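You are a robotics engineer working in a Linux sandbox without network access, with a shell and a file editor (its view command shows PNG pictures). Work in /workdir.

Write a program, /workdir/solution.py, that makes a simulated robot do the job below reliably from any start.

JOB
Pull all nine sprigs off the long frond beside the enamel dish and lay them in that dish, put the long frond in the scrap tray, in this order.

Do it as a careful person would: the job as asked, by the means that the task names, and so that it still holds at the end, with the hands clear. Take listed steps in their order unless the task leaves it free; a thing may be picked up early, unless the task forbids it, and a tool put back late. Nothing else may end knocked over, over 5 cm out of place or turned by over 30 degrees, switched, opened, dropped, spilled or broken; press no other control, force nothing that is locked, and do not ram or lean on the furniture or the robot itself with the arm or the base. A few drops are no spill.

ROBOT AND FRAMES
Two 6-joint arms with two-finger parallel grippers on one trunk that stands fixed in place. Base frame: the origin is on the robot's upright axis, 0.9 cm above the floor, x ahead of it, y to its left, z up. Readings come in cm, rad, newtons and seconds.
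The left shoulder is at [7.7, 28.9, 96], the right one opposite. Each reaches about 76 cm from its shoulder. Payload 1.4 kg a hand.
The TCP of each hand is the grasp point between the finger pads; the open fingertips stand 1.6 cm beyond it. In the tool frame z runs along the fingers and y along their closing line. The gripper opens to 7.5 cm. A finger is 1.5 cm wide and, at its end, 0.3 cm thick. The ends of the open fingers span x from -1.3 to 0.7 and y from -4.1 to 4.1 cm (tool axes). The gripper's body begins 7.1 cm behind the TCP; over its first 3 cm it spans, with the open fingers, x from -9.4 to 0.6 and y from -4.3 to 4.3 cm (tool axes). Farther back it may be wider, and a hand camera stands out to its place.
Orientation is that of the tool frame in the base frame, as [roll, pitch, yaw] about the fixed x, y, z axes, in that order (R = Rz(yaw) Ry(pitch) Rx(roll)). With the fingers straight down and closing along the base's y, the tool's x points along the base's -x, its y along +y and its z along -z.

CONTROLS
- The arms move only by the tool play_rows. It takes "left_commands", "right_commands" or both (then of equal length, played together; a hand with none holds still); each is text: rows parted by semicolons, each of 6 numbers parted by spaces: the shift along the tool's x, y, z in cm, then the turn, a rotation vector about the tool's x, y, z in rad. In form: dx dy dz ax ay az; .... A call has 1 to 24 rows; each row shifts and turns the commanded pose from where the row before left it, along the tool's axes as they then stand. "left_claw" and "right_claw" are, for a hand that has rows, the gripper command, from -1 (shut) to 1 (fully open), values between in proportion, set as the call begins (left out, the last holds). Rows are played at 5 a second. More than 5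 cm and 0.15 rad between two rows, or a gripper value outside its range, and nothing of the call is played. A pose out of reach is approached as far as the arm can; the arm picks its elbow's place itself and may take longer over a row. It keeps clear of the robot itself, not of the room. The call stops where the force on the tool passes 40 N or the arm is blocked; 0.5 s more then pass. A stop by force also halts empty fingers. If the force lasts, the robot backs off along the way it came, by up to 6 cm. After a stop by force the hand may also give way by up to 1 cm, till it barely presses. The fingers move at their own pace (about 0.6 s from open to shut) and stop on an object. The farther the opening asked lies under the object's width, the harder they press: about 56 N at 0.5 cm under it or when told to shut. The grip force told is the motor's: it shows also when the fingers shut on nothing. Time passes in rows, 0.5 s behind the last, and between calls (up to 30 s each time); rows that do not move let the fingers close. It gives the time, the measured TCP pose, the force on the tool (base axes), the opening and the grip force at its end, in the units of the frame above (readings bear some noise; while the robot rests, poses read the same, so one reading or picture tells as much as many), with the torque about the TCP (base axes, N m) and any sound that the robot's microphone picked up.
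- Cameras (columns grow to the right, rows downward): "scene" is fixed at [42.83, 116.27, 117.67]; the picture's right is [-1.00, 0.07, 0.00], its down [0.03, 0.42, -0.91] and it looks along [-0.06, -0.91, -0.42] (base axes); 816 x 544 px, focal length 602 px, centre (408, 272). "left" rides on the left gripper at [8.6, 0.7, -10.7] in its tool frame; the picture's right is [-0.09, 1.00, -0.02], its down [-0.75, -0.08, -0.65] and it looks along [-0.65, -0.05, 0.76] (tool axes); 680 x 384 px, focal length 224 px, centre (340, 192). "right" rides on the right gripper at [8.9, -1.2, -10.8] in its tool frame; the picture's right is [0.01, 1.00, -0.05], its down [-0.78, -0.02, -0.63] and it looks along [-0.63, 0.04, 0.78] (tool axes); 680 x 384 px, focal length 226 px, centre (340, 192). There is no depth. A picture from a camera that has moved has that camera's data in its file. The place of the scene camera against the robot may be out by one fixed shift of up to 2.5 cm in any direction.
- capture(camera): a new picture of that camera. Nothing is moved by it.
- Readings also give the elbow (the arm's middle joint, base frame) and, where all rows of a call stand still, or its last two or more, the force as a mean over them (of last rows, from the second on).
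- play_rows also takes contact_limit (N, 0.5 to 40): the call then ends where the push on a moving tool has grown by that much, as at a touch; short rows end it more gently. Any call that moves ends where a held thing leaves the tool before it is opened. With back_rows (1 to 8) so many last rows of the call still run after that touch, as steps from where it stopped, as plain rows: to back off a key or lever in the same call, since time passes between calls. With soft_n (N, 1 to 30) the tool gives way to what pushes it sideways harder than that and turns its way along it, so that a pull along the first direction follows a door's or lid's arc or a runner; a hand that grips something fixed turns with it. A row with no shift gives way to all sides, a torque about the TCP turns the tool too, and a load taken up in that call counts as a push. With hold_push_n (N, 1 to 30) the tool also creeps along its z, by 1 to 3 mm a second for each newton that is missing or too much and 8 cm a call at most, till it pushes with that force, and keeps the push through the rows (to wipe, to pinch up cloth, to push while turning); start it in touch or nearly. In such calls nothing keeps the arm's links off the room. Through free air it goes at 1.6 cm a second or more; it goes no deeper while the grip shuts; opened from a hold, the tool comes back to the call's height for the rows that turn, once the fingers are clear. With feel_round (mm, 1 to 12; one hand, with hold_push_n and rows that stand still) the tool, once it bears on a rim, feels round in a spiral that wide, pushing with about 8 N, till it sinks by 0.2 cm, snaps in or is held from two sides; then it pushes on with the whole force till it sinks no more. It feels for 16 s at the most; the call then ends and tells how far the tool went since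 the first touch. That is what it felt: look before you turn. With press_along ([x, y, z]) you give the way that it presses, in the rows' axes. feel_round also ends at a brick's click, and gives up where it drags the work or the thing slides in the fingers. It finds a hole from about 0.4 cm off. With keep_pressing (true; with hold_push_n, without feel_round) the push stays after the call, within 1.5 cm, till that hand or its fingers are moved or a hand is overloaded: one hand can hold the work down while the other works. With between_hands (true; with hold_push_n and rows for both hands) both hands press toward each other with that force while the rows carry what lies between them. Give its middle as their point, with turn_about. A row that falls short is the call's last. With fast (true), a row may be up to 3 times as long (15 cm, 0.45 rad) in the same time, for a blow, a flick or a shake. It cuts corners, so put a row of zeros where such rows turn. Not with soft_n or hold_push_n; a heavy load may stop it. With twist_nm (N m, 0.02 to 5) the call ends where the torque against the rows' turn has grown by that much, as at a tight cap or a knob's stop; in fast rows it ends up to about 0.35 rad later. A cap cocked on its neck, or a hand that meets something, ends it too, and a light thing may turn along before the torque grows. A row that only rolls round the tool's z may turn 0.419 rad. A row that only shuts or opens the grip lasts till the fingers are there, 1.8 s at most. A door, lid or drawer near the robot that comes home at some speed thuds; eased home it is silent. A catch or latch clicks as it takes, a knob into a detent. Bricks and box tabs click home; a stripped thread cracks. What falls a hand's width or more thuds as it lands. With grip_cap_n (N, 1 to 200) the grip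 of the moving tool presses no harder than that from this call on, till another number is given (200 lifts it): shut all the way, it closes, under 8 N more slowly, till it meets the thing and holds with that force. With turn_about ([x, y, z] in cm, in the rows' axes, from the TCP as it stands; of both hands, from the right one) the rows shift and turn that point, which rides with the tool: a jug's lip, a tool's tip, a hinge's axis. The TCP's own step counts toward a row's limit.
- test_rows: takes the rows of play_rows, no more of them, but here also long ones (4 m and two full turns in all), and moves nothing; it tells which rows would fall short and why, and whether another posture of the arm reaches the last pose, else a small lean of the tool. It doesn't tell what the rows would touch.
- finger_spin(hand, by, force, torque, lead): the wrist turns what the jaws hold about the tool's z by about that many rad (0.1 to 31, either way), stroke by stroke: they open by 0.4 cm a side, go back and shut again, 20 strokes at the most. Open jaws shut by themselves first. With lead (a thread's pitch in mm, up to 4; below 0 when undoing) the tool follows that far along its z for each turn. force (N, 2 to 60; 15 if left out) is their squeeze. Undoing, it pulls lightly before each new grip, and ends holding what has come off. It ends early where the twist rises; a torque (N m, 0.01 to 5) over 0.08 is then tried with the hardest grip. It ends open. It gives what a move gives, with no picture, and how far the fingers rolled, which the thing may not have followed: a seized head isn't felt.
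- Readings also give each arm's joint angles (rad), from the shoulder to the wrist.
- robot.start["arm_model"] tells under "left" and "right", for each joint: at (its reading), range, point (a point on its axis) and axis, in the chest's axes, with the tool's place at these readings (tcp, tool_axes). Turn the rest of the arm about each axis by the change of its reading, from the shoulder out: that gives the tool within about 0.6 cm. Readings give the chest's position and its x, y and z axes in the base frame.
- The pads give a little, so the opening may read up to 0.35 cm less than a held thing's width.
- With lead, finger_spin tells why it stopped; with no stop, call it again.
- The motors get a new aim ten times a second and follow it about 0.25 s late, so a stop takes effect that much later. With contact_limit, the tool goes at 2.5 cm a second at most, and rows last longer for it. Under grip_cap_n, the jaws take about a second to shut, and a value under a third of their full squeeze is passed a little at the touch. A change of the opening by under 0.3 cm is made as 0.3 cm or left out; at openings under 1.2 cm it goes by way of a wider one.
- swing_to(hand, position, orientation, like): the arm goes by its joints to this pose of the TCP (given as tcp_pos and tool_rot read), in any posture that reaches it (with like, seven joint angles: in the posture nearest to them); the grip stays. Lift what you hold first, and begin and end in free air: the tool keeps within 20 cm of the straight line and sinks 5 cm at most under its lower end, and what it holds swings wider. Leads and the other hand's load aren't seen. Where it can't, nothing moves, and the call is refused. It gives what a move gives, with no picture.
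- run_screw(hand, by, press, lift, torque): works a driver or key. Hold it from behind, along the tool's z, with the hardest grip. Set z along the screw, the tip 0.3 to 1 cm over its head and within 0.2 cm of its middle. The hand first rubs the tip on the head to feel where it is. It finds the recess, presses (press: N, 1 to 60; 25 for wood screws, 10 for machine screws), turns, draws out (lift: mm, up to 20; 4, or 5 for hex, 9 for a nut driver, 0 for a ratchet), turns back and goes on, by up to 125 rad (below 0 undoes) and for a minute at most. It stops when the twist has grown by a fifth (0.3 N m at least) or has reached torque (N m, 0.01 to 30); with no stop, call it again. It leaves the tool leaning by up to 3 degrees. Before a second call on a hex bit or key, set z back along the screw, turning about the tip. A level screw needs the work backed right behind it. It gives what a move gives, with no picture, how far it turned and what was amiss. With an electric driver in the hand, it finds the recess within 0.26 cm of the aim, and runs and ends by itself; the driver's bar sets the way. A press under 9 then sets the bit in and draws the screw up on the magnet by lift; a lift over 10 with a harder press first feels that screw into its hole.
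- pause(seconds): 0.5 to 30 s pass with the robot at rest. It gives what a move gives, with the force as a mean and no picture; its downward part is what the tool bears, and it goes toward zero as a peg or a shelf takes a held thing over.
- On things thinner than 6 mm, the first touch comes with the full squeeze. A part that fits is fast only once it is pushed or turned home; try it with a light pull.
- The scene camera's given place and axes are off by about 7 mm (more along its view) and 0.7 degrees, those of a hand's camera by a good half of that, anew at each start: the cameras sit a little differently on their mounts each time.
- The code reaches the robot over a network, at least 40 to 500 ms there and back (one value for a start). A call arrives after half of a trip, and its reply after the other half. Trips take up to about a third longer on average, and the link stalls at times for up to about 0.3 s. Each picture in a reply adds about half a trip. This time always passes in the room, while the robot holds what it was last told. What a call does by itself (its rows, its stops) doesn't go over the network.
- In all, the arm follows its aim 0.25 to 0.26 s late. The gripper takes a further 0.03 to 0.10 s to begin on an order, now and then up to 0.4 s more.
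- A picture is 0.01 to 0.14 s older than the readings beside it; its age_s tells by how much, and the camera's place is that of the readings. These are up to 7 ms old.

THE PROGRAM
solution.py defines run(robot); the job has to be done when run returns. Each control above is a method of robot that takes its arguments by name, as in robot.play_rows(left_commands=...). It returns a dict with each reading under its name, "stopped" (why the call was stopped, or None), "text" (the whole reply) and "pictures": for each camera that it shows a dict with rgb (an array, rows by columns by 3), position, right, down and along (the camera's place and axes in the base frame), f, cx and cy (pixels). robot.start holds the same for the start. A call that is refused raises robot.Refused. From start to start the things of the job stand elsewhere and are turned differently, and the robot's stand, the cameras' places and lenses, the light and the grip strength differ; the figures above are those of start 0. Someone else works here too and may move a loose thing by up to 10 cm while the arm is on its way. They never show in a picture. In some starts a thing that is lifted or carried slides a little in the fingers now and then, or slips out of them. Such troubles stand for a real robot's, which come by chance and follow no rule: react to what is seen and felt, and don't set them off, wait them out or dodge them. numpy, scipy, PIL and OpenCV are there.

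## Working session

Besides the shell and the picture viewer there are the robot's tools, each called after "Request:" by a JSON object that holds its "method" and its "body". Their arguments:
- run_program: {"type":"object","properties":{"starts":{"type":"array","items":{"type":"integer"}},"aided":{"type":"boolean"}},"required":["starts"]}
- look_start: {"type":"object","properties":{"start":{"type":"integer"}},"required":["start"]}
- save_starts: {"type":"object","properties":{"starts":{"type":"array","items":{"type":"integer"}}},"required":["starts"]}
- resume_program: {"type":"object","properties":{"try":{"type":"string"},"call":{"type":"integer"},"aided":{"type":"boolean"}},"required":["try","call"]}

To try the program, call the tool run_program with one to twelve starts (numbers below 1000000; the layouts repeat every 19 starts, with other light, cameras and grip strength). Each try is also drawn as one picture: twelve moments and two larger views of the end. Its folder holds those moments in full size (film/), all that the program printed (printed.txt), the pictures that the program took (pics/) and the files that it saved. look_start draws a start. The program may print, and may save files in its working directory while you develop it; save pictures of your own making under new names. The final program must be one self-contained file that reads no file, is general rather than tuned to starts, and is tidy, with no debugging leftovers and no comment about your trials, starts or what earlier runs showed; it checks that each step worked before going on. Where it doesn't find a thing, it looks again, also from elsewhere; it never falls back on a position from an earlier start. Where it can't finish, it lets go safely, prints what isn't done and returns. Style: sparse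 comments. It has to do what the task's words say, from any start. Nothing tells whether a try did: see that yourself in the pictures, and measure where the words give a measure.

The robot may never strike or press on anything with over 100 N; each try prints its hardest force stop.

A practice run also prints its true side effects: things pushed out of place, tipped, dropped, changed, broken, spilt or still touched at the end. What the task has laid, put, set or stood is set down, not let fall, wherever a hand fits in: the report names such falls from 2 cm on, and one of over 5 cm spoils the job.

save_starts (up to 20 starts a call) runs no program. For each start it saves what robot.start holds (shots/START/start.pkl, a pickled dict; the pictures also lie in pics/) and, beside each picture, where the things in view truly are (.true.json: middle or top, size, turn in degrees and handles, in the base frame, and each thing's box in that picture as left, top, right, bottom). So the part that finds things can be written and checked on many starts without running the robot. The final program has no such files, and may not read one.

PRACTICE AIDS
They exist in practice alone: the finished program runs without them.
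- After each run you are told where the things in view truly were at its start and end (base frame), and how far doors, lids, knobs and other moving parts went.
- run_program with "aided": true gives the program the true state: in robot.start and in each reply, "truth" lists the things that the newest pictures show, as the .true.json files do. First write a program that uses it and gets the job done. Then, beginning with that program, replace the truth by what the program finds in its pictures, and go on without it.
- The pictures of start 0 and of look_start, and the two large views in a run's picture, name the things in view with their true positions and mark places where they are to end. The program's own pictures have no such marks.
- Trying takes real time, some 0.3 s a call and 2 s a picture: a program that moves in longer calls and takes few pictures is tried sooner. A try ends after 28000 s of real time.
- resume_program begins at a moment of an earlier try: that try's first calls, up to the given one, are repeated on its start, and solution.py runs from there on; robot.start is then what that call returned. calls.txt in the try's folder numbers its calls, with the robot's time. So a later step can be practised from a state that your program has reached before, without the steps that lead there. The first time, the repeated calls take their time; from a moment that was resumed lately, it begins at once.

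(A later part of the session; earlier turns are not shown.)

```bash
cd /workdir; cat parts/p1*.py parts/p2*.py
```

```text
"""Pull the sprigs off the frond, lay them in the enamel dish, put the stem in the scrap tray.

The right hand learns the frond's shape from several pictures and holds it by its butt just
over the dish. The left hand lines up on one sprig after another by its own camera, pulls it
off and lays it down; then it takes the bare stem over. Lengths are in cm, angles in rad.
"""
import contextlib
import itertools

import cv2
import numpy as np
from scipy import ndimage
from scipy.optimize import least_squares
from scipy.spatial.transform import Rotation

UP = np.array([0.0, 0.0, 1.0])
FINGERS_DOWN = np.diag([-1.0, 1.0, -1.0])
FULL_OPENING = 7.5
# Places in the tool frame.
FINGERTIP, FINGER_POINT = np.array([0.0, 0.0, 1.6]), np.array([0.7, 0.0, 1.6])
PAD, CAMERA, MOTOR = np.array([-0.4, 0.0, -0.2]), np.array([8.8, 0.0, -10.8]), np.array([-10.0, 0.0, -16.0])


class Setback(Exception):
    """A step did not work out."""


# ---------------------------------------------------------------- geometry

def unit(v):
    v = np.asarray(v, float)
    return v / (np.linalg.norm(v, axis=-1, keepdims=True) + 1e-12)


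def dot(a, b):
    return (a * b).sum(-1)


def wrap(angle):
    return (angle + np.pi) % (2 * np.pi) - np.pi


def heading(angle):
    return np.array([np.cos(angle), np.sin(angle), 0.0])


def rot(vector):
    return cv2.Rodrigues(np.array(vector, float))[0]


def rotvec(matrix):
    return Rotation.from_matrix(matrix).as_rotvec()


def lifted(xy, z=0.0):
    xy = np.asarray(xy, float)
    return np.concatenate([xy, np.full(xy.shape[:-1] + (1,), z)], -1)


def convex(xy):
    return cv2.convexHull(np.float32(xy))[:, 0].astype(float)


def plane_grid(x_range, y_range, per_cm, z=0.0):
    x, y = np.meshgrid(np.arange(*x_range, 1 / per_cm), np.arange(*y_range, 1 / per_cm))
    return np.dstack([x, y, np.full_like(x, z)])


def blur(image, sigma):
    return cv2.GaussianBlur(np.float32(image), (0, 0), sigma)


def disc(radius):
    return cv2.getStructuringElement(cv2.MORPH_ELLIPSE, (2 * int(round(radius)) + 1,) * 2)


def softened(residuals, scale):
    return residuals / np.sqrt(1 + (residuals / scale) ** 2)


class Pose:
    def __init__(self, p=(0.0, 0.0, 0.0), R=np.eye(3)):
        self.p, self.R = np.array(p, float), np.array(R, float)

    @staticmethod
    def level(p, yaw):
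        return Pose(p, rot(yaw * UP))

    def __call__(self, points):
        return np.asarray(points, float) @ self.R.T + self.p

    def __matmul__(self, other):
        return Pose(self(other.p), self.R @ other.R)

    @property
    def inverse(self):
        return Pose(-self.p @ self.R, self.R.T)

    @property
    def yaw(self):
        return np.arctan2(self.R[1, 0], self.R[0, 0])

    def shifted(self, by):
        return Pose(self.p + by, self.R)

    def turned(self, vector, about):
        turn = rot(vector)
        return Pose(about + turn @ (self.p - about), turn @ self.R)


def hand_at(spot, yaw, lean=0.0, side_lean=0.0, part=FINGERTIP):
    """Tool pose with a part of the hand at a spot and the camera looking toward yaw."""
    R = rot(yaw * UP) @ rot([side_lean, 0, 0]) @ rot([0, -lean, 0]) @ FINGERS_DOWN
    return Pose(spot - R @ part, R)


def squared(tool):
    """The tool rolled about its pads so that both fingers are at one height."""
    across = tool.R[:, 1]
    return tool.turned(np.cross(across, unit(across * [1, 1, 0])), tool(PAD))


def finger_points(tool, opening):
    return tool(FINGER_POINT + np.outer([-0.5, 0.5], [0, opening, 0]))


def hovering(tool, z):
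    return tool.shifted((z - tool(FINGER_POINT)[2]) * UP)


def hand_yaw(tool):
    return np.arctan2(-tool.R[1, 0] - tool.R[0, 1], tool.R[1, 1] - tool.R[0, 0])


def hand_path(start, goal, step, turn):
    """Poses along a straight line; the hand turns by way of facing ahead, as its wrist needs."""
    yaws = hand_yaw(start), hand_yaw(goal)
    first, last = (rot(-yaw * UP) @ pose.R for yaw, pose in zip(yaws, (start, goal)))
    tilt = rotvec(first.T @ last)
    angle = np.linalg.norm(first @ tilt + (yaws[1] - yaws[0]) * UP)
    count = int(np.ceil(max(np.linalg.norm(goal.p - start.p) / step, angle / turn, 1)))
    return [Pose(start.p + part * (goal.p - start.p), rot(yaw * UP) @ first @ rot(part * tilt))
            for part, yaw in zip(np.linspace(0, 1, count + 1), np.linspace(*yaws, count + 1))]


class HandShape:
    """Boxes in the tool frame round the fingers, body, wrist and camera."""

    BEHIND_FINGERS = slice(2, None)

    def __init__(self, opening):
        half = opening / 2
        boxes = np.array([
            [-3.0, 0.7, half + 0.9, -1.2, 1.0], [-6.0, 0.7, min(half + 2.0, 4.8), -4.0, -1.2],
            [-8.5, 0.7, min(half + 3.0, 4.8), -7.1, -4.0], [-9.5, 0.7, 4.6, -10.2, -7.1],
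            [-8.0, -0.8, 3.6, -15.0, -10.2], [-10.0, 1.2, 5.6, -28.0, -15.0],
            [7.0, 10.6, 2.6, -12.6, -9.0], [0.0, 7.0, 1.2, -12.5, -10.0]])
        self.low = np.c_[boxes[:, 0], -boxes[:, 2], boxes[:, 3]]
        self.high = np.c_[boxes[:, 1], boxes[:, 2], boxes[:, 4]]
        parts = np.array(list(itertools.product((0, 0.5, 1), repeat=3)))
        self.points = (self.low[:, None] + parts * (self.high - self.low)[:, None]).reshape(-1, 3)

    def distance(self, tool, points, boxes=slice(None)):
        local = tool.inverse(points)[:, None]
        outside = np.maximum(self.low[boxes] - local, local - self.high[boxes])
        inside = np.minimum(outside.max(-1), 0)
        return (np.linalg.norm(np.maximum(outside, 0), axis=-1) + inside).min()


class Chain:
    """Closed-form inverse kinematics of one arm."""

    LEAST_ELBOW = 0.70

    def __init__(self, start, side):
        model = start["arm_model"][side]
        chest = Pose(start["chest position"], np.array(start["chest axes"]).T)
        limits = np.array(model["range"], float)
        free = limits[:, 1] > limits[:, 0]
        self.low, self.high = limits[free].T.copy()
        self.low[2] = self.LEAST_ELBOW
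        points = chest(model["point"])[free]
        axes = (np.array(model["axis"], float) @ chest.R.T)[free]
        tool = chest @ Pose(model["tcp"], np.array(model["tool_axes"]).T)
        wrist = points[5] + axes[5] * dot(points[4] - points[5], axes[5])
        self.base = np.r_[points[0, :2], points[1, 2]]
        self.offset = np.linalg.norm(points[1] - self.base)
        self.links = np.linalg.norm(np.diff(np.vstack([points[1:4], wrist]), axis=0), axis=1)
        self.wrist = tool.inverse(wrist)
        _, _, pitch, _, sway = self.wrist_frame(tool.p, tool.R)
        self.signs = np.sign(dot(axes, np.array([UP, pitch, pitch, pitch, sway, -tool.R[:, 2]])))
        self.zero = 0.0
        self.zero = np.array(model["at"], float)[free] - self.joints(tool.p, tool.R)

    def wrist_frame(self, p, R):
        wrist = p + R @ self.wrist - self.base
        radial = unit(wrist * [1, 1, 0])
        pitch = np.cross(UP, radial)
        link = unit(R[..., 2] - pitch * dot(R[..., 2], pitch)[..., None])
        return wrist, radial, pitch, link, np.cross(link, pitch)

    def joints(self, p, R):
        wrist, radial, pitch, link, sway = self.wrist_frame(p, R)
        upper, fore, last = self.links
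        end = wrist - last * link
        out, up = dot(end, radial) - self.offset, end[..., 2]
        cosine = (out ** 2 + up ** 2 - upper ** 2 - fore ** 2) / (2 * upper * fore)
        elbow = np.arccos(np.clip(cosine, -1, 1)) - np.maximum(cosine - 1, 0)
        shoulder = np.arctan2(out, up) - np.arctan2(fore * np.sin(elbow), upper + fore * np.cos(elbow))
        return self.zero + self.signs * np.stack([
            np.arctan2(radial[..., 1], radial[..., 0]), shoulder, elbow,
            np.pi - np.arctan2(dot(link, radial), -link[..., 2]) - shoulder - elbow,
            np.arcsin(np.clip(dot(R[..., 2], pitch), -1, 1)),
            np.arctan2(-dot(sway, R[..., 1]), -dot(sway, R[..., 0]))], -1)

    def slack(self, p, R):
        """Angle left to the nearest joint limit or to the robot's chest; below zero the pose is out of reach."""
        q, camera, motor = self.joints(p, R), p + R @ CAMERA - self.base, p + R @ MOTOR - self.base
        off_chest = np.minimum(np.maximum(camera[..., 0] - 12, camera[..., 2] + 8.5), motor[..., 0] - 12) / 12
        return np.minimum(np.minimum(q - self.low, self.high - q).min(-1), off_chest)

    def drawn_in(self, pose):
        """The pose itself, or the nearest one toward the shoulder that is within reach."""
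        spots = pose.p + np.outer(np.arange(0, 16, 0.2), unit((self.base - pose.p) * [1, 1, 0]))
        return Pose(spots[(self.slack(spots, pose.R) > 0).argmax()], pose.R)

    def wrist_motor(self, p, R):
        """The end of the motor that sticks out from the wrist, away from the robot."""
        wrist, _, _, _, sway = self.wrist_frame(p, R)
        return self.base + wrist + 10 * sway

    def wrist_axes(self, tool):
        _, _, pitch, _, sway = self.wrist_frame(tool.p, tool.R)
        return np.array([pitch, sway, tool.R[:, 2]])


# ---------------------------------------------------------------- robot

MOST_ROWS = 24
MOST_PUSH = 8
SPRIG_GRIP, FIRST_STEM_GRIP, STEM_GRIP = 1.5, 7, 45


def stated_camera(picture):
    axes = np.array([picture[name] for name in ("right", "down", "along")], float).T
    return Pose(picture["position"], Rotation.from_matrix(axes).as_matrix())


class View:
    """One picture with its camera, and colour measures balanced on the grey gripper."""

    def __init__(self, picture, camera, tool, opening, wrist_axes):
        self.picture, self.camera, self.tool = picture, camera, tool
        self.opening, self.wrist_axes = opening, wrist_axes
        self.f = float(picture["f"])
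        self.centre = np.array([picture["cx"], picture["cy"]], float) - 0.5
        self.rgb = np.asarray(picture["rgb"])  #dbg
        logs = np.log(blur(picture["rgb"], 0.6) + 8)
        self.light = logs @ np.float32([0.4, 0.4, 0.2])
        body = plane_grid((-8.6, -7.4), (-2.5, 2.5), 4, 0.3).reshape(-1, 3)
        finger = plane_grid((-5.5, -3), (0.7, 1.5), 5, 0.6).reshape(-1, 3) + [0, opening / 2, 0]
        gripper = np.vstack([body, finger, finger * [1, -1, 1]])[None, :, ::-1]
        grey = np.nanmedian(self.sample(logs, tool(gripper))[0], 0)
        logs -= grey
        self.green = logs @ np.float32([-0.75, 1, -0.25])
        self.blue = logs @ np.float32([-0.6, -0.4, 1])
        self.leaf = np.clip((self.green - 0.08) / 0.26, 0, 1)
        ridge = cv2.morphologyEx(blur(self.green, 0.8), cv2.MORPH_TOPHAT, disc(9))
        self.stalk = np.clip((ridge - 0.04) / 0.08, 0, 1) * (cv2.dilate(self.green, disc(2)) < 0.29)
        self.clutter = np.zeros(self.leaf.shape, bool)
        dull = (np.abs(blur(self.green, 1)) < 0.12) & (np.abs(blur(self.blue, 1)) < 0.13)
        self.light -= grey.mean()
        dull &= self.light < 0.45
        self.near_hand = self.hand_outline()
        self.hidden = cv2.morphologyEx(np.uint8(dull), cv2.MORPH_OPEN, disc(1)) & self.near_hand

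    def hand_outline(self):
        mask = np.zeros(self.light.shape, np.uint8)
        half = self.opening / 2
        parts = [list(itertools.product((-9.5, 1.0), (-6, 6), (-11.5, -6.6)))]
        for side in (-1, 1):
            ends = itertools.product((-1.6, 1.1), (side * (half - 0.5), side * (half + 0.9)), (2.1,))
            roots = itertools.product((-9.5, 1.1), (side * (half - 0.5), side * (half + 4)), (-7.1,))
            parts.append(list(ends) + list(roots))
        for corners in parts:
            cv2.fillConvexPoly(mask, np.int32(convex(self.pixels(self.tool(corners)))), 1)
        return mask

    def count_as_hand(self, points, radius):
        for (column, row), depth in zip(self.pixels(points), self.camera.inverse(points)[:, 2]):
            if depth > 2:
                cv2.circle(self.near_hand, (int(column), int(row)), int(self.f * radius / depth), 1, cv2.FILLED)

    def pixels(self, points):
        local = self.camera.inverse(points)
        return self.centre + self.f * local[..., :2] / np.maximum(local[..., 2:], 0.05)

    def rays(self, pixels):
        return unit(lifted((pixels - self.centre) / self.f, 1.0) @ self.camera.R.T)

    def sample(self, image, points):
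        """The image at a grid of points in the room; nan outside the picture."""
        return cv2.remap(np.float32(image), np.float32(self.pixels(points)), None,
                         cv2.INTER_LINEAR, borderValue=(np.nan,) * 4)

    def unhidden(self, image, margin=1):
        return np.where(cv2.dilate(self.hidden, disc(margin)) > 0, np.nan, image)

    def uncluttered(self, image, margin=1):
        return np.where(self.clutter, np.nan, self.unhidden(image, margin))


class Arm:
    """Moves one arm in poses that allow for the measured skew of its wrist."""

    def __init__(self, robot, side):
        self.robot, self.side, self.other = robot, side, None
        self.chain = Chain(robot.start, side)
        self.skew = np.zeros(3)
        self.camera_shift = np.zeros(3)
        self.opening, self.last_full = FULL_OPENING, None
        self.pops = self.brushes = 0
        self.read(robot.start)
        self.command = self.reading
        self.mount = self.reading.inverse @ stated_camera(robot.start["pictures"][side])

    def read(self, reply):
        angles = reply[self.side + "_tool_rot"]
        self.reading = Pose(reply[self.side + "_tcp_pos"], Rotation.from_euler("xyz", angles).as_matrix())
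        if not self.empty:
            self.last_full = self.pose
        self.opening = float(reply[self.side + "_gripper_width"])
        self.squeeze = float(reply[self.side + "_gripper_force"])
        self.force = np.array(reply[self.side + "_contact_force"], float)
        self.pops += sum(line.count("pop") for line in reply["text"].splitlines() if line.startswith("heard:"))

    def skewed(self, pose, way=1):
        return pose.turned(way * self.skew @ self.chain.wrist_axes(pose), pose.p)

    @property
    def pose(self):
        return self.skewed(self.reading)

    @property
    def empty(self):
        return self.opening < 0.1

    @property
    def pushing(self):
        return np.linalg.norm(self.force) > MOST_PUSH

    @property
    def aim(self):
        return self.skewed(self.command)

    def slack(self, pose):
        pose = self.skewed(pose, -1)
        return float(self.chain.slack(pose.p, pose.R))

    def bearing(self, spot):
        return np.arctan2(spot[1] - self.chain.base[1], spot[0] - self.chain.base[0])

    def play(self, rows, **options):
        text = "; ".join(" ".join(f"{value:.5f}" for value in row) for row in rows)
        reply = self.robot.play_rows(**{self.side + "_commands": text}, **options)
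        self.read(reply)
        self.other.read(reply)
        for row in rows:
            self.command = self.command @ Pose(row[:3], rot(row[3:]))
        if "out of reach" in reply["text"] and not self.pushing:
            note("     SHORT", [line for line in reply["text"].splitlines() if "out of reach" in line][0][55:])  #dbg
            self.command = self.reading
        brushed = "leant on" in reply["text"]
        self.brushes += brushed
        if reply["stopped"]:
            note("     SHORT", reply["stopped"])  #dbg
            self.command, self.other.command = self.reading, self.other.reading
            raise Setback(reply["stopped"])
        if brushed:
            raise Setback(f"the {self.side} arm brushed against something")

    def move(self, pose, speed=16.0, via=()):
        path = [self.command]
        for goal in (*via, pose):
            for waypoint in hand_path(path[-1], self.skewed(goal, -1), speed / 5, min(0.13, 0.012 * speed))[1:]:
                path += hand_path(path[-1], self.chain.drawn_in(waypoint), 4.5, 0.145)[1:]
        rows = [np.r_[(b.p - a.p) @ a.R, rotvec(a.R.T @ b.R)] for a, b in itertools.pairwise(path)]
        for first in range(0, len(rows), MOST_ROWS):
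            self.play(rows[first:first + MOST_ROWS])
        if np.linalg.norm(self.reading.p - self.command.p) > 1.4: note("     SHORT", self.side, self.reading.p - self.command.p, self.slack(pose))  #dbg

    def shift(self, by, speed=6.0):
        self.move(self.aim.shifted(by), speed)

    def settle(self, pose, speed=6.0, within=0.12, tries=3):
        """Go to a pose and work off the lag that the joints' friction leaves."""
        if np.linalg.norm(pose.p - self.pose.p) > 1.5:
            self.move(pose.shifted(0.25 * UP * (pose.p[2] > self.pose.p[2] - 1)), speed)
        for attempt in range(tries):
            miss = pose.p - self.pose.p
            turn = np.linalg.norm(rotvec(self.aim.R.T @ pose.R))
            if self.pushing or (np.abs(miss).max() < within and turn < 0.015):
                break
            lead = np.clip(self.aim.p + miss * (0.8 if attempt > 1 else 1) - pose.p, -2, 2)
            self.move(pose.shifted(lead), speed)
        if self.pushing:
            self.move(Pose(self.pose.p + unit(self.force), self.aim.R), speed)
            raise Setback(f"the {self.side} hand met something")

    def touch_down(self, deepest):
        """Sink in small steps till the hand stops following, then take the push off."""
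        held_up = 0
        while self.command.p[2] > deepest - 1.2 and held_up < 2 and not self.pushing:
            before = self.reading.p[2]
            self.shift(-0.25 * UP)
            stuck = before - self.reading.p[2] < 0.07 and self.reading.p[2] - self.command.p[2] > 0.3
            held_up = held_up + 1 if stuck else 0
        self.shift((self.reading.p[2] - self.command.p[2] - 0.15) * UP)
        note("   touched", held_up == 2, self.reading.p[2] - deepest)  #dbg

    def park(self, height):
        pose = hand_at(lifted(self.chain.base[:2] * [1, 1.3] + [28, 0], height), 0)
        if np.linalg.norm(pose.p - self.pose.p) > 3:
            self.move(pose)

    def claw(self, width):
        return {self.side + "_claw": float(np.clip(2 * width / FULL_OPENING - 1, -1, 1))}

    def open(self, width):
        for _ in range(3):
            if abs(self.opening - min(width, FULL_OPENING)) > 0.3:
                self.play([np.zeros(6)], **self.claw(width))

    def grip(self, force, narrowest=0.0):
        """Shut the jaws with that force; gives the opening once they have come to rest."""
        self.play([np.zeros(6)] * 4, grip_cap_n=force, **self.claw(narrowest))
        for _ in range(3):
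            before = self.opening
            self.play([np.zeros(6)] * 2)
            if abs(self.opening - before) < 0.12:
                break
        return self.opening

    def holds_sprig(self):
        """Jaws that feel nothing shut further to find out."""
        if self.squeeze < 0.4 and not self.empty:
            self.grip(SPRIG_GRIP)
        return self.opening > 0.3

    def look(self):
        return self.view(self.robot.capture(camera=self.side)["pictures"][self.side])

    def calibrate(self, views):
        """Put the camera's mount right by the fingertips; gives the views anew."""
        shift = fingertip_shift(views)
        if shift is None or np.abs(self.camera_shift + shift).max() > 2:
            raise Setback(f"the {self.side} fingertips weren't made out")
        self.camera_shift = self.camera_shift + shift
        note("   camera shift", self.side, self.camera_shift)  #dbg
        return [self.view(view.picture) for view in views]

    def view(self, picture):
        self.reading = stated_camera(picture) @ self.mount.inverse
        tool = self.pose
        camera = tool @ self.mount.shifted(self.camera_shift)
        return View(picture, camera, tool, self.opening, self.chain.wrist_axes(tool))

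    def viewpoint(self, spot, yaw, height, ahead=0.35):
        """A reachable pose whose camera, that high over a spot, sees it that far off the tool's z."""
        bearing = self.bearing(spot)
        yaw = bearing + np.clip(wrap(yaw - bearing), -1.8, 1.8)
        for lean in np.arange(-0.15, 1.0, 0.05):
            R = rot(lean * heading(bearing - np.pi / 2)) @ rot(yaw * UP) @ FINGERS_DOWN
            ray = R @ [-np.sin(ahead), 0, np.cos(ahead)]
            pose = Pose(spot + ray * height / ray[2] - R @ CAMERA, R)
            if self.slack(pose) > 0.06:
                return pose
        return None

    def look_at(self, spot, yaw, height, ahead=0.35):
        pose = self.viewpoint(np.asarray(spot, float), yaw, height, ahead)
        if pose is not None:
            self.move(pose)
        return self.look()
```

```bash
cd /workdir; cat parts/p5*.py
```

```text
# ---------------------------------------------------------------- planning

# Heights over the bench: of a held frond, and of fingertips that cross the dish's rim or stay inside it.
CARRY_HEIGHT, CROSSING_HEIGHT, HOVER_HEIGHT = 4.6, 4.3, 3.5
FINGER_THICKNESS, RELEASE, APPROACH_HEIGHT = 0.55, 1.6, 3.6


class Grasp:
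    """A tool pose in the frame of the thing that it takes."""

    def __init__(self, tool, width, opening, cost):
        self.tool, self.width, self.opening, self.cost = tool, width, opening, cost
        self.tips = tool(FINGERTIP)

    def resembles(self, other):
        return np.linalg.norm(self.tips - other.tips) < 2 and np.abs(self.tool.R[:, 0] - other.tool.R[:, 0]).max() < 0.12


def edge_grasps(points, outward, others, leans, side_leans, backs):
    """Ways to pinch a sprig where both pads meet its outline squarely, with the fingers clear of other points.

    backs are the distances by which the hand may keep short of the sprig's widest place. A hand that
    faces outward reaches deeper, since the sprig would tip out under the fingers' sloping edges.
    """
    edge, along = polygon_points(convex(points[:, :2])), np.arange(-4, 4, 0.1)
    ways, costs = [], []
    for yaw in np.radians(np.arange(-180, 180, 5)):
        frame = Pose.level(points.mean(0) * [1, 1, 0], yaw)
        own, outline, near = map(frame.inverse, (points, edge, others))
        cuts = np.abs(outline[:, 0] - along[:, None]) < 0.3
        chords = np.where(cuts, outline[:, 1], -9).max(1) - np.where(cuts, outline[:, 1], 9).min(1)
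        sides, width = (own[:, 1].min(), own[:, 1].max()), np.ptp(own[:, 1])
        heights = [own[np.abs(own[:, 1] - side) < 0.3, 2].mean() for side in sides]
        spot = np.array([along[chords > chords.max() - 0.15].mean(), np.mean(sides), np.mean(heights)])
        ways.append((frame @ Pose(spot), near - lifted(spot[:2]), width, heights[1] - heights[0]))
        costs.append(8 * (width - chords.max()) + 0.3 * width)
    costs = ndimage.uniform_filter1d(costs, 5, mode="wrap")
    grasps = []
    for i, lean, side_lean, back in itertools.product(np.flatnonzero(costs < costs.min() + 2.5), leans, side_leans, backs):
        frame, near, width, step = ways[i]
        ahead, aside, up = (near + [back, 0, 0]).T
        front = 1.25 + np.maximum(0.4 * up, 0.1 + 1.3 * lean) + 0.6 * np.maximum(-aside * side_lean, 0)
        abreast = (-ahead < 1.25 + min(0.4, 1.6 * lean) * up) & (ahead < front)
        beside = np.abs(aside[abreast]).min(initial=9) - width / 2
        gap = min((FULL_OPENING - width) / 2, 0.6 * (beside - FINGER_THICKNESS), 1.2)
        if gap > 0.45:
            uneven = abs(step - width * side_lean)
            deeper = np.array([0.35, 0, -0.45 - uneven / 3]) * (frame.R[:, 0] @ outward > 0)
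            tool = hand_at(frame(deeper - [back, 0, 0]), frame.yaw, lean, side_lean, PAD)
            awkward = lean + 4 * lean ** 3 + 15 * side_lean ** 2 + 8 * back ** 2 + 1.5 * uneven ** 2
            grasps.append(Grasp(tool, width, width + 2 * gap, costs[i] + 4 * (1.2 - gap) ** 2 + awkward))
    least = min((grasp.cost for grasp in grasps), default=0)
    return [Grasp(grasp.tool, grasp.width, grasp.opening, 1.5 * (grasp.cost - least)) for grasp in grasps]


def stem_grasp(along, yaw, lean, side_lean, below, cost):
    """A grasp across the stem whose lowest finger corner comes that far below the stem."""
    tool = hand_at([along, 0, STEM_RADIUS], yaw, lean, side_lean)
    lowest = tool([[x, 0, FINGERTIP[2]] for x in (-1.3, 0.7)])[:, 2].min()
    down = unit(np.cross([1, 0, 0], tool.R[:, 1]))
    return Grasp(tool.shifted(-(lowest + below) * down / down[2]), 2 * STEM_RADIUS, 2.4, cost)


def butt_grasps():
    """Holds on a lying frond that keep the hand and its camera as far from the sprigs as they can."""
    return [stem_grasp(along, -np.pi, lean, side_lean, 0, lean + 2 * abs(side_lean) + 20 * side_lean ** 2 + 0.3 * along)
            for along in (2.1, 3.0) for lean in np.arange(-0.55, 0.61, 0.05)
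            for side_lean in np.arange(-0.28, 0.29, 0.04)]


def air_grasps(places, leans):
    return [stem_grasp(along, -np.pi, lean, side_lean, 0.8, 0.3 * i + 0.5 * j + 2 * abs(side_lean))
            for i, along in enumerate(places) for j, lean in enumerate(leans) for side_lean in (0, 0.2, 0.4)]


def middle_grasps():
    return [stem_grasp(STEM_LENGTH / 2 + off, yaw, lean, side_lean, 0, 0.2 * abs(off) - lean + 3 * abs(side_lean))
            for off, yaw, lean, side_lean
            in itertools.product((0, -4, 4, 8), (0, -np.pi), (0, 0.15, 0.3), (0, -0.13, 0.13, -0.26, 0.26))]


def upright(hold):
    """A hold about the stem's middle, with the hand facing along x and not leaning aside."""
    R = rot(np.pi * (hold.R[1, 1] < 0) * UP) @ rot([-np.arctan(hold.R[2, 1] / hold.R[1, 1]), 0, 0])
    return Pose(-R @ STEM_MIDDLE, R) @ hold


def backdrop(tool, z):
    """Spots at a height that the camera sees behind what the hand comes down on."""
    spots = tool(PAD) + plane_grid((-2, 2.1), (-2, 2.1), 0.5).reshape(-1, 3)
    rays = spots - (tool(CAMERA) + np.outer([0, APPROACH_HEIGHT], UP))[:, None]
    return (spots + rays * (z - spots[:, 2:]) / np.minimum(rays[..., 2:], -1)).reshape(-1, 3)


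def carry_height(hold):
    """Height for a held frond at which the hand's body, too, stays well off the bench."""
    return max(CARRY_HEIGHT, 2.5 - hold(HandShape(0).points)[:, 2].min())


class Site:
    """The dish and the tray on a free strip of bench, which has tall things along its far side."""

    def __init__(self):
        self.dish, self.tray = Dish(), Tray()
        self.strip = self.near_end = None

    def is_clear(self, tool, opening):
        shape = HandShape(opening)
        along, aside, up = self.strip.inverse(tool(shape.points)).T
        behind = (along > -25) & (aside < -np.interp(up, (4, 9), (14, 11))) & (up < 16)
        rims = np.vstack([vessel.pose(vessel.edge) for vessel in (self.dish, self.tray)])
        return up.min() > 0.3 and not behind.any() and shape.distance(tool, rims) > 0.4

    def wrist_room(self, arm, p, R):
        """How far the wrist's motor keeps from the tall things, with a wider berth once it has brushed one."""
        _, aside, up = self.strip.inverse(arm.chain.wrist_motor(p, R)).T
        return np.maximum(aside + 10.5, up - 19) - min(arm.brushes, 3)

    def plan_meeting(self, holder, in_hand, seat, grasps, outline, pull):
        """Where one arm should hold the frond for the other: (cost, frond's pose, grasp), or None.

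        A sprig, which is to go by pull, comes over a free part of the dish if it can; the stem over bare bench.
        """
        hold, now, dish, taker = in_hand.inverse, holder.pose @ in_hand, self.dish, holder.other
        corners = lifted(convex(outline[:, :2]))
        for_sprig = pull is not None
        local = plane_grid((-39, 2), (-9, 12.1), 1 / 1.5, carry_height(hold)).reshape(-1, 3)
        exposure = np.interp(dish.edge_distance(local), (-5, 0, 4, 25), (0, 5, 5.5, 9) if for_sprig else (3, 1.2, 0, 0))

        def stations(grasp):
            return [grasp.tool, squared(grasp.tool).shifted(pull)] if for_sprig else [grasp.tool]

        def crowding(grasp):
            holding, taking = HandShape(2 * STEM_RADIUS), HandShape(grasp.opening)
            apart = min(min(taking.distance(tool, seat(holding.points)), holding.distance(seat, tool(taking.points)))
                        for tool in stations(grasp) + [grasp.tool.shifted(up * UP) for up in (4, 7)])
            over = min(taking.distance(tool, outline[::4], taking.BEHIND_FINGERS) for tool in stations(grasp))
            tight = 1.5 * max(3 - apart, 0) ** 2 + max(2.5 - over, 0) ** 2 + 10 * max(1.3 - min(apart, over), 0)
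            return grasp.cost + tight if min(apart, over) > 0.4 else np.inf

        best = (np.inf, None, None)
        for least, grasp in sorted(((crowding(grasp), grasp) for grasp in grasps), key=lambda item: item[0]):
            hands = [(tool, grasp.opening) for tool in stations(grasp)] + [(hold, 1.0)]
            shut = [(tool, grasp.width - 0.5) for tool in stations(grasp)]
            fingers = np.vstack([finger_points(tool, opening) for tool, opening in shut + hands])
            behind = backdrop(grasp.tool, SPRIG_HEIGHT - CARRY_HEIGHT)
            options = []
            for yaw in self.strip.yaw + np.radians(np.arange(-54, 55, 6)) if least < best[0] else ():
                R = rot(yaw * UP)
                butts = dish.pose(local) - R @ (grasp.tips * [1, 1, 0])
                tips = dish.pose.inverse(butts[:, None] + fingers @ R.T)
                at_rim = np.abs(dish.edge_distance(tips)) < 2.2
                at_rim[:, -1] |= dish.edge_distance(tips[:, -1]) < 0
                rise = np.where(at_rim, CROSSING_HEIGHT - tips[..., 2], 0).max(1, initial=0)
                butts += np.outer(rise, UP)
                slack = np.minimum(holder.chain.slack(butts + R @ hold.p, R @ hold.R),
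                                   taker.chain.slack(butts + R @ grasp.tool.p, R @ grasp.tool.R))
                berth = self.wrist_room(holder, butts + R @ hold.p, R @ hold.R)
                farthest = self.strip.inverse(butts[:, None] + corners @ R.T)[..., 1].min(1)
                astray = self.strip.inverse(butts + R @ [STEM_LENGTH / 3, 0, 0])[:, 1]
                room, tip_room = (dish.room(dish.pose.inverse(butts + R @ spot)) for spot in (grasp.tips, STEM_ENDS[1]))
                clutter = np.clip(1.5 - dish.room(dish.pose.inverse(butts[:, None] + behind @ R.T)) / 2, 0, 1).mean(1)
                cost = (least + exposure + 1.5 * rise + np.maximum(4 - room, 0) + 12 * clutter
                        + 0.7 * (not for_sprig) * np.maximum(3 - tip_room, 0)
                        + 0.03 * astray ** 2 + 1.5 * np.maximum(astray - 8, 0) + 10 * np.maximum(-berth, 0)
                        + 8 * np.maximum(0.3 - slack, 0) + 0.02 * np.linalg.norm(butts - now.p, axis=1)
                        + np.where((slack > 0.12) & (farthest > -13), 0, np.inf))
                options += [(cost[i], Pose(butts[i], R)) for i in np.argsort(cost)[:8] if cost[i] < best[0]]
            for cost, pose in sorted(options, key=lambda option: option[0]):
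                if all(self.is_clear(pose @ tool, opening) for tool, opening in hands):
                    best = (cost, pose, grasp)
                    break
        return best if best[1] else None

    def plan_laying(self, arm, grasp, hull):
        """Tool pose in the dish's frame for a held sprig: on free floor, filling the dish from its far end."""
        dish, centre, edge = self.dish, lifted(hull.mean(0)), polygon_points(hull, 1.0)
        hold = squared(grasp.tool).shifted(-centre)
        leaves = np.vstack([edge, (edge[::3] + centre) / 2]) - centre
        fingers = np.vstack([finger_points(hold, grasp.width + more) for more in (0, RELEASE)])
        spots = plane_grid((-10.2, 10.3), (-6, 6.1), 1 / 0.6).reshape(-1, 3)
        outward = heading(arm.bearing(dish.pose.p) - dish.pose.yaw - np.pi / 2)
        options = []
        for yaw in np.radians(np.arange(0, 360, 10)):
            points, tips = (spots[:, None] + part @ rot(yaw * UP).T for part in (leaves, fingers))
            inside = (dish.edge_distance(points).max(1) < -1.8) & (dish.edge_distance(tips).max(1) < -1.5)
            overlap = np.clip(1 - dish.room(points) / 0.5, 0, 1).mean(1)
            treading = np.clip(1.4 - dish.room(tips).min(1) / 0.6, 0, 1)
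            packing = -spots[:, 0] - 0.5 * points[..., 0].min(1) - 0.25 * np.abs(spots[:, 1])
            for tilt in (0, 0.1, 0.2):
                R = rot(tilt * outward) @ rot(yaw * UP)
                height = np.maximum(np.minimum(6 * overlap, 1.5) - (leaves @ R[2]).min(),
                                    1.2 * treading - (fingers @ R[2]).min())
                places = spots + R @ hold.p + np.outer(dish.floor + height, UP)
                slack = arm.chain.slack(dish.pose(places), dish.pose.R @ R @ hold.R)
                cost = packing + 120 * overlap + 6 * treading + 12 * tilt + np.where(inside & (slack > 0.1), 0, np.inf)
                options += [(cost[i], Pose(places[i], R @ hold.R))
                            for i in np.argsort(cost)[:20] if cost[i] < np.inf]
        tools = (tool for _, tool in sorted(options, key=lambda option: option[0]))
        return next((tool for tool in tools if self.is_clear(dish.pose @ tool, grasp.width + 1)), None)

    def plan_rest(self, arm, hold, spots):
        """Pose for a held frond over the strip: behind some spots, or as far back as can be reached."""
        along = self.strip.inverse(spots)[:, 0].min()
        for back, yaw in itertools.product(range(26, -24, -2), (0, -0.15, -0.3, -0.45)):
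            pose = self.strip @ Pose.level([along - back, 1, carry_height(hold)], yaw) @ Pose([-14, 0, 0])
            if arm.slack(pose @ hold) > 0.08:
                return pose
        raise Setback("the frond can't be drawn back from the dish")

    def plan_scrapping(self, arm, hold):
        """Tool pose in the tray's frame that lays a stem, held in that way, along the tray's middle."""
        # From a hand that leans aside, the stem slides down the lower finger.
        for roll in sorted(np.arange(-0.7, 0.71, 0.1), key=lambda roll: abs(abs(roll) - 0.3)):
            tool = Pose((self.tray.floor + STEM_RADIUS) * UP, rot([roll, 0, 0])) @ upright(hold)
            tool = tool.shifted(max(self.tray.floor + 0.3 - tool(FINGERTIP)[2], 0) * UP)
            if arm.slack(self.tray.pose @ tool) > 0.12 and self.is_clear(self.tray.pose @ tool, 1.0):
                return tool
        return None

    def resting_pose(self, pose):
        """How a bare stem comes to lie there on the bench, the dish and the tray."""
        along = np.linspace(-STEM_LENGTH / 2, STEM_LENGTH / 2, 67)
        middle = Pose.level(lifted(pose(STEM_MIDDLE)[:2], self.strip.p[2]), pose.yaw)
        support = np.zeros(len(along))
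        for vessel, filling in ((self.dish, 1.5), (self.tray, 0)):
            distance = vessel.edge_distance((vessel.pose.inverse @ middle)(np.outer(along, [1, 0, 0])))
            support += np.where(distance < -0.7, vessel.floor + filling, vessel.height * (distance < 0))
        height, slope = min(((support - slope * along).max(), slope) for slope in np.linspace(-0.25, 0.25, 51))
        return middle @ Pose(height * UP, rot([0, -slope, 0])) @ Pose([-STEM_LENGTH / 2, 0, 0])

    def stray_leaves(self, view, centre, radius):
        """Leaves of a single sprig that lies near a spot, outside the dish or on its rim; or None."""
        per_cm = 5
        grid = centre + plane_grid(*[(-radius - 10, radius + 10)] * 2, per_cm, SPRIG_HEIGHT / 2)
        along, aside, _ = np.moveaxis(self.strip.inverse(grid), -1, 0)
        leafy = np.nan_to_num(view.sample(view.unhidden(view.leaf), grid)) > 0.55
        leafy &= along > self.near_end + 4
        outside = np.float32(leafy & (self.dish.edge_distance(self.dish.pose.inverse(grid)) > 0)) / per_cm ** 2
        close, wide = (cv2.filter2D(outside, -1, disc(reach * per_cm)) for reach in (3, 10))
        likely = (close > 1) & (wide < 60) & (np.linalg.norm(grid - centre, axis=-1) < radius)
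        likely &= (-11.5 < aside) & (aside < 20) & (unit(view.camera.p - grid)[..., 2] > 0.5)
        note("   strays?", close.max(), wide.max(), likely.any())  #dbg
        if not likely.any():
            return None
        spot, points = grid[likely][blur(outside, 1.5 * per_cm)[likely].argmax()], grid[leafy]
        for reach in (3, 3.3, 3.6):
            leaves = points[np.linalg.norm(points - spot, axis=1) < reach]
            spot = leaves.mean(0)
        return leaves
```

```bash
cd /workdir; sed -n 1,330p parts/p6*.py
```

```text
# ---------------------------------------------------------------- the job

SPRIG_PULL, SPRIG_SQUASH = 2.4, 0.72
# How far the frond may be from its expected pose: along, across, up; roll, pitch, yaw.
SLIGHT_DOUBT = np.array([0.8, 0.8, 0.5, 0.05, 0.03, 0.04])
WIDE_DOUBT = np.array([2.0, 2.0, 2.0, 0.15, 0.1, 0.1])
# Which of these a picture of the bare stem can tell.
FROM_ABOVE, FROM_BEHIND, FROM_ASIDE = np.maximum([[1, 1, 0, 0, 0, 1], [0, 1, 0, 0, 0, 1], [1, 1, 0, 0, 1, 0]], 0.02)
MOST_STEPS, MOST_SETBACKS_IN_A_ROW, MOST_TRIES, MOST_SEARCHES = 70, 5, 3, 6


class Job:
    def __init__(self, robot):
        self.left, self.right = Arm(robot, "left"), Arm(robot, "right")
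        self.left.other, self.right.other = self.right, self.left
        self.site = Site()
        self.dish, self.tray = self.site.dish, self.site.tray
        self.frond = self.holder = self.placing = self.seat = self.load = None
        self.attached, self.tried_grasps = list(range(len(SPRIG_ROOTS))), []
        self.tries, self.times_missed = np.zeros((2, len(SPRIG_ROOTS)))
        self.laid = self.setbacks = self.searches = 0
        self.located = self.gathered = False

    @property
    def bench(self):
        return self.dish.pose.p[2]

    @property
    def frond_pose(self):
        """While a hand holds the frond, its placing is kept in that hand's frame."""
        return self.holder.pose @ self.placing if self.holder else self.placing

    @property
    def scrapped(self):
        if self.holder or not (self.gathered and self.located):
            return False
        ends = (self.tray.pose.inverse @ self.placing)(STEM_ENDS)
        return self.tray.edge_distance(ends).max() < 0 and ends[:, 2].max() < self.tray.height / 2

    def set_frond(self, pose, holder):
        self.holder, self.placing = holder, holder.pose.inverse @ pose if holder else pose

    def check_hold(self):
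        if self.holder and self.holder.empty:
            self.set_frond(self.holder.last_full @ self.placing, None)
            raise Setback("the frond slipped out of the hand")

    # ---- finding things

    def find_dish(self):
        arm, heights = self.left, (71, 73, 75, 77, 79)
        pose = None if self.setbacks else self.dish.find(arm.look(), heights)
        for y in (10, 35, -10):
            pose = pose or self.dish.find(arm.look_at([45, y, 75], 0, 36), heights)
        if pose is None:
            raise Setback("the dish wasn't found")
        views = arm.calibrate([arm.look_at(pose.p, yaw, height + 2 * self.setbacks)
                               for yaw, height in ((-0.7, 26), (0, 30), (0.5, 26))])
        poses = [self.dish.find(view, heights) for view in views]
        if None in poses:
            raise Setback("the dish wasn't seen from every side")
        skew, self.dish.pose = wrist_skew(views, poses)
        arm.skew = arm.skew + skew
        self.dish.bench = self.tray.bench = self.bench
        note("dish", truth_error(self.dish.pose, name="enamel dish"))  #dbg

    def find_tray(self):
        arm, height = self.left, 30 + 2 * self.setbacks
        for beyond in (41, 52, 30):
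            self.tray.pose = self.tray.find(arm.look_at(self.dish.pose.p + [0, beyond, 0], 0, height + 3), [self.bench])
            if self.tray.pose and self.tray.follow(arm.look_at(self.tray.pose.p, self.tray.pose.yaw - np.pi / 2, height)):
                note("tray", truth_error(self.tray.pose, name="scrap tray"))  #dbg
                return
        self.tray.pose = None
        raise Setback("the scrap tray wasn't found")

    def search_frond(self, near):
        """Rough pose of the lying frond, and the arm that looks at it."""
        for aside in (0, -13, 13, -30, 30):
            spot = lifted(near[:2] + [0, aside], self.bench)
            arm = self.left if spot[1] > 0 and self.frond else self.right
            if abs(arm.other.pose.p[1] - spot[1]) < 35:
                arm.other.park(self.bench + 20)
            view = arm.look_at(spot, 0, 30 + 2 * self.setbacks, 0.4)
            if self.frond:
                self.follow_nearer_vessel(view)
            self.dish.mark_clutter(view)
            rough = spot_frond(view, spot, self.attached, self.placing and self.placing.yaw)
            if rough:
                return rough, arm
        raise Setback("the frond wasn't found")

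    def learn_frond(self):
        rough, arm = self.search_frond(self.dish.pose.p - [0, 40, 0])
        middle = rough([18, 0, 0])
        rough = spot_frond(arm.look_at(middle, rough.yaw - 1.0, 28), middle, self.attached)
        if rough is None:
            raise Setback("the frond wasn't found")
        stations = ((0, (5, 16, 26, 36)), (-np.pi / 2, (31, 13)), (-np.pi, (35, 25, 15, 4)))
        views = [arm.look_at(rough([along, 0, 0]), rough.yaw + turn, 20, 0.4)
                 for turn, places in stations for along in places]
        self.frond = Frond(arm.calibrate(views), rough)
        arm.skew = arm.skew + self.frond.skew
        self.set_frond(self.frond.pose, None)
        self.located = True
        row = self.tray.pose.p - middle
        self.site.strip = Pose.level(self.dish.pose.p, np.arctan2(row[1], row[0]))
        self.site.near_end = self.site.strip.inverse(self.frond.pose.p)[0]
        note("learnt", truth_error(self.frond.pose))  #dbg

    def locate_frond(self):
        self.placing, arm = self.search_frond(self.placing(STEM_MIDDLE))
        view = arm.look_at(self.placing(STEM_MIDDLE), self.placing.yaw % np.pi - np.pi / 2, 26)
        self.follow_nearer_vessel(view)
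        for _ in range(2):
            if self.attached:
                self.sight_frond(view, WIDE_DOUBT)
            else:
                self.sight_stem(view, WIDE_DOUBT * FROM_ABOVE)
                self.placing = self.site.resting_pose(self.placing)
        self.located = True
        note("located", truth_error(self.placing), "in tray frame", (self.tray.pose.inverse @ self.placing)([[0, 0, 0], [33, 0, 0]]).ravel(), "tray", truth_error(self.tray.pose, name="scrap tray"))  #dbg

    def sight(self, view, doubt, guesses, least_fit):
        """Bring the frond's pose up to date from a picture; guesses are lists of the sprigs that it may have."""
        self.check_hold()
        about = self.placing.inverse(FINGERTIP) if self.holder else STEM_MIDDLE
        for sprigs in guesses:
            pose, fit = self.frond.track(view, self.frond_pose, sprigs, about, doubt)
            note("    sight", fit, "x", self.frond.last[0][:3], np.degrees(self.frond.last[0][3:]).round(1), truth_error(pose), "tilt", np.degrees(pose.R[2, :2]).round(1))  #dbg
            if fit > least_fit:
                return self.set_frond(pose, self.holder)
        raise Setback("the frond isn't where it was expected")

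    def sight_stem(self, view, doubt):
        self.dish.mark_clutter(view)
        self.sight(view, doubt, [[]], 0.55)

    def sight_frond(self, view, doubt=SLIGHT_DOUBT, least_fit=0.6):
        self.dish.mark_clutter(view)
        guesses = [self.attached] + [self.sprigs_seen(view)] * bool(self.holder)
        self.sight(view, doubt * (1 if guesses[-1] else FROM_ABOVE), guesses, least_fit)
        seen = self.sprigs_seen(view)
        self.times_missed += 1
        self.times_missed[seen] = 0
        popped_unasked = self.left.pops + len(self.attached) > len(SPRIG_ROOTS)
        in_doubt = [sprig for sprig in self.attached if self.times_missed[sprig] < 3 and not popped_unasked]
        if seen != self.attached: note("ATTACHED", self.attached, "->", seen, in_doubt, self.frond.leafiness(view, self.frond_pose))  #dbg
        self.attached = sorted({*seen, *in_doubt})

    def sprigs_seen(self, view):
        return [sprig for sprig, leafy in enumerate(self.frond.leafiness(view, self.frond_pose))
                if (not leafy < 0.1 if sprig in self.attached else leafy > 0.25 and self.tries[sprig] < MOST_TRIES)]

    def follow_nearer_vessel(self, view):
        min(self.dish, self.tray, key=lambda vessel: np.linalg.norm(vessel.pose.p - view.tool.p)).follow(view)

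    def follow_dish(self, arm, view):
        """Keep up with the dish; if it has gone from the picture, look from higher up."""
        if not self.dish.follow(view):
            for aside in (0, 12, -12):
                if self.dish.follow(arm.look_at(self.dish.pose.p + [0, aside, 0], 0, 28)):
                    raise Setback("the dish was moved")
            raise Setback("the dish wasn't found")

    def follow_tray(self, view):
        view.count_as_hand(self.frond_pose(self.frond.outline([]) - STEM_RADIUS * UP), 0.7)
        return self.tray.follow(view)

    def survey(self):
        """Draw the frond back, and look over it and the dish from above."""
        self.draw_back()
        view = self.left.look_at(self.dish.pose([-15, 1, 0]), self.site.strip.yaw - 1.7, 33, 0.44)
        self.follow_dish(self.left, view)
        self.dish.take_stock(view)
        self.check_hold()
        try:
            self.sight_frond(view)
        except Setback:
            if self.setbacks < 1 and self.attached:
                self.sight_frond(self.holder.look(), WIDE_DOUBT)
                self.sight_frond(view)
            elif len(self.attached) > 2:
                raise
        return view

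    # ---- handling the frond

    def line_up(self, arm, grasp, above, within):
        """Bring the hand to a height over a grasp on the frond, by its own camera."""
        goal = (self.frond_pose @ grasp.tool).shifted(above * UP)
        # A lying frond may have been pushed along, so that one pair of sprigs passes for the next.
        least_fit = 0.86 - 0.04 * self.setbacks if self.attached and not self.holder else 0.6
        for allowed in within * np.linspace(1, 2, 5):
            arm.settle(goal, within=0.68 * within)
            if arm is self.left and grasp.width < 1:
                self.sight_stem(arm.look(), SLIGHT_DOUBT * FROM_BEHIND)
            else:
                self.sight_frond(arm.look(), least_fit=least_fit)
            goal = (self.frond_pose @ grasp.tool).shifted(above * UP)
            miss = goal.inverse(arm.pose(FINGERTIP)) - FINGERTIP
            note("   line_up", above, miss, np.degrees(rotvec(goal.R.T @ arm.pose.R)).round(1))  #dbg
            if abs(miss[1]) < allowed and np.linalg.norm(miss) < 2.5 * allowed:
                return goal
        raise Setback(f"the {arm.side} hand didn't come into line")

    def close_in(self, arm, grasp, above=0.0):
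        expected = self.frond_pose(grasp.tips)
        goal = self.line_up(arm, grasp, APPROACH_HEIGHT - above, 0.6)
        droop = (expected - self.frond_pose(grasp.tips))[2]
        if self.holder and droop > 0.6:
            self.holder.shift(droop * UP)
            goal = self.line_up(arm, grasp, APPROACH_HEIGHT, 0.6)
        arm.settle(goal, within=0.2, tries=2)
        self.line_up(arm, grasp, above, 0.15)

    def grip_stem(self, arm):
        pose = self.frond_pose
        if not 0.1 < arm.grip(FIRST_STEM_GRIP) < 1.0:
            raise Setback(f"the {arm.side} hand missed the stem")
        note("   width", arm.opening)  #dbg
        return pose

    def pick_up_frond(self):
        pose, self.located = self.frond_pose, False
        options = [(grasp.cost + 10, self.right, grasp) for grasp in butt_grasps()]
        if not self.attached:
            options += [(grasp.cost + 5 * (not self.site.is_clear((pose @ grasp.tool).shifted(UP), grasp.opening)),
                         self.left, grasp) for grasp in middle_grasps() if self.left.slack(pose @ grasp.tool) > 0
                        and self.site.plan_scrapping(self.left, grasp.tool)]
        options = [(cost, arm, grasp) for cost, arm, grasp in options if arm.slack((pose @ grasp.tool).shifted(2 * UP)) > 0.03]
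        if not options:
            raise Setback("the frond is out of reach")
        _, arm, grasp = min(options, key=lambda option: option[0])
        note("pick", arm.side, grasp.tips, grasp.tool.R[:, 2])  #dbg
        if np.linalg.norm(arm.other.pose.p - pose(grasp.tips)) < 45:
            arm.other.park(self.bench + 20)
        arm.move((pose @ grasp.tool).shifted(6 * UP))
        arm.open(grasp.opening)
        self.close_in(arm, grasp, 0.4)
        arm.touch_down((self.frond_pose @ grasp.tool).p[2] - 0.6)
        self.set_frond(self.grip_stem(arm), arm)
        self.seat = grasp.tool
        tip_up = -0.03 * bool(self.attached) * pose.R[:, 1]
        arm.move(arm.aim.turned(tip_up, arm.aim(FINGERTIP)).shifted(1.5 * UP), 3)
        arm.grip(STEM_GRIP)
        arm.shift(max(self.bench + CARRY_HEIGHT - self.frond_pose(grasp.tips * [1, 0, 0])[2], 0) * UP)
        self.sight_frond(arm.look())

    def carry_frond(self, pose):
        """Level the frond at the new height where it is, then take it there; going ahead, its tip is kept high."""
        now, hold = self.frond_pose, self.placing.inverse
        level = Pose.level(lifted(now.p[:2], pose.p[2]), now.yaw)
        if now([[0, 0, 0], [STEM_LENGTH, 8, 0], [STEM_LENGTH, -8, 0]])[:, 2].min() < pose.p[2] - 0.7:
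            self.holder.settle(level @ hold, within=0.3, tries=2)
        if now.inverse(pose.p)[0] > 2:
            raised = Pose(0.6 * UP, rot([0, -0.06, 0])) @ hold
            self.holder.move(pose @ raised, 12, [level @ raised] * 2)
        self.holder.settle(pose @ hold, 12, within=0.3, tries=2)

    def draw_back(self, through=None):
        """Take the frond away from the dish; given a spot, the stem keeps running through that."""
        if self.holder is not self.right:
            return
        now, hold = self.frond_pose, self.placing.inverse
        spots = [self.dish.pose([-17, 0, 0])] + [through] * (through is not None)
        rest = self.site.plan_rest(self.holder, hold, spots)
        if through is not None:
            way = [Pose.level(butt, np.arctan2(*(through - butt)[1::-1])) @ hold
                   if np.linalg.norm(through - butt) < STEM_LENGTH + 6 else rest @ hold
                   for butt in np.linspace(now.p, rest.p, 11)[1:]]
            self.holder.move(way[-1], 12, [tool for tool in way if np.linalg.norm(tool.p - way[-1].p) > 1])
        elif np.linalg.norm(rest.p - now.p) > 4:
            self.carry_frond(rest)

    def plan_meeting(self, grasps, pull=None):
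        return self.site.plan_meeting(self.holder, self.placing, self.seat, grasps, self.frond.outline(self.attached), pull)

    def meet(self, pose, grasp):
        """Bring the frond to a pose and the free hand over the grasp; who makes room goes first."""
        arm = self.holder.other
        note("MEET", arm.side, self.attached[-1:], "cost", grasp.cost, "at", self.dish.pose.inverse(pose(grasp.tips)), np.degrees(pose.yaw), "tips", grasp.tips, np.degrees(hand_yaw(grasp.tool)), grasp.tool.R[2, :2], "w", grasp.width, grasp.opening)  #dbg
        nearing = ((pose @ self.placing.inverse).p - self.holder.pose.p) @ (arm.pose.p - self.holder.pose.p) > 0
        tool = pose @ grasp.tool
        over_tip = None
        if arm is self.left and grasp.width < 1:
            over_tip = arm.viewpoint(pose([STEM_LENGTH, 0, 0]), hand_yaw(tool), 23)
            beside = pose([STEM_LENGTH - 5, 6, 2])
            tool = hand_at(beside, min(pose.yaw - np.pi / 2, arm.bearing(beside) + 1.4), 0.6)
        if not nearing:
            self.carry_frond(pose)
        arm.settle(tool.shifted(7 * UP), 16, within=1.0, tries=1)
        arm.open(grasp.opening)
        if nearing:
            self.carry_frond(pose)
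        if over_tip:
            self.sight_stem(arm.look(), WIDE_DOUBT * FROM_ASIDE)
            # Coming from the same side to the look and to the grasp takes up the joints' play alike.
            arm.move(over_tip, via=[over_tip.shifted(4 * pose.R[:, 0])])
            self.sight_stem(arm.look(), WIDE_DOUBT * FROM_ABOVE)
        self.close_in(arm, grasp)

    def hand_over(self, grasps):
        giver, taker = self.holder, self.holder.other
        plan = self.plan_meeting(grasps)
        if plan is None:
            raise Setback("the hands can't meet on the stem")
        _, pose, grasp = plan
        self.meet(pose, grasp)
        if self.setbacks:
            taker.shift(-0.7 * min(self.setbacks, 2) * UP)
        pose = self.grip_stem(taker)
        taker.grip(STEM_GRIP)
        self.set_frond(pose, taker)
        self.seat = grasp.tool
        giver.open(3)
        giver.shift(8 * np.sign((giver.pose.p - taker.pose.p) @ pose.R[:, 0]) * pose.R[:, 0] + 7 * UP, 8)

    def take_butt_back(self):
        self.hand_over(air_grasps([2.1], (-0.85, -0.7)))

    # ---- sprigs

    def pluck(self):
        self.survey()
        if not self.attached:
            return
        arm, sprig = self.left, self.attached[-1]
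        hull, others = self.frond.hulls[sprig], self.frond.outline(self.attached[:-1])
        points = np.vstack([self.frond.leaves[sprig], lifted(SPRIG_ROOTS[sprig], STEM_RADIUS)])
```

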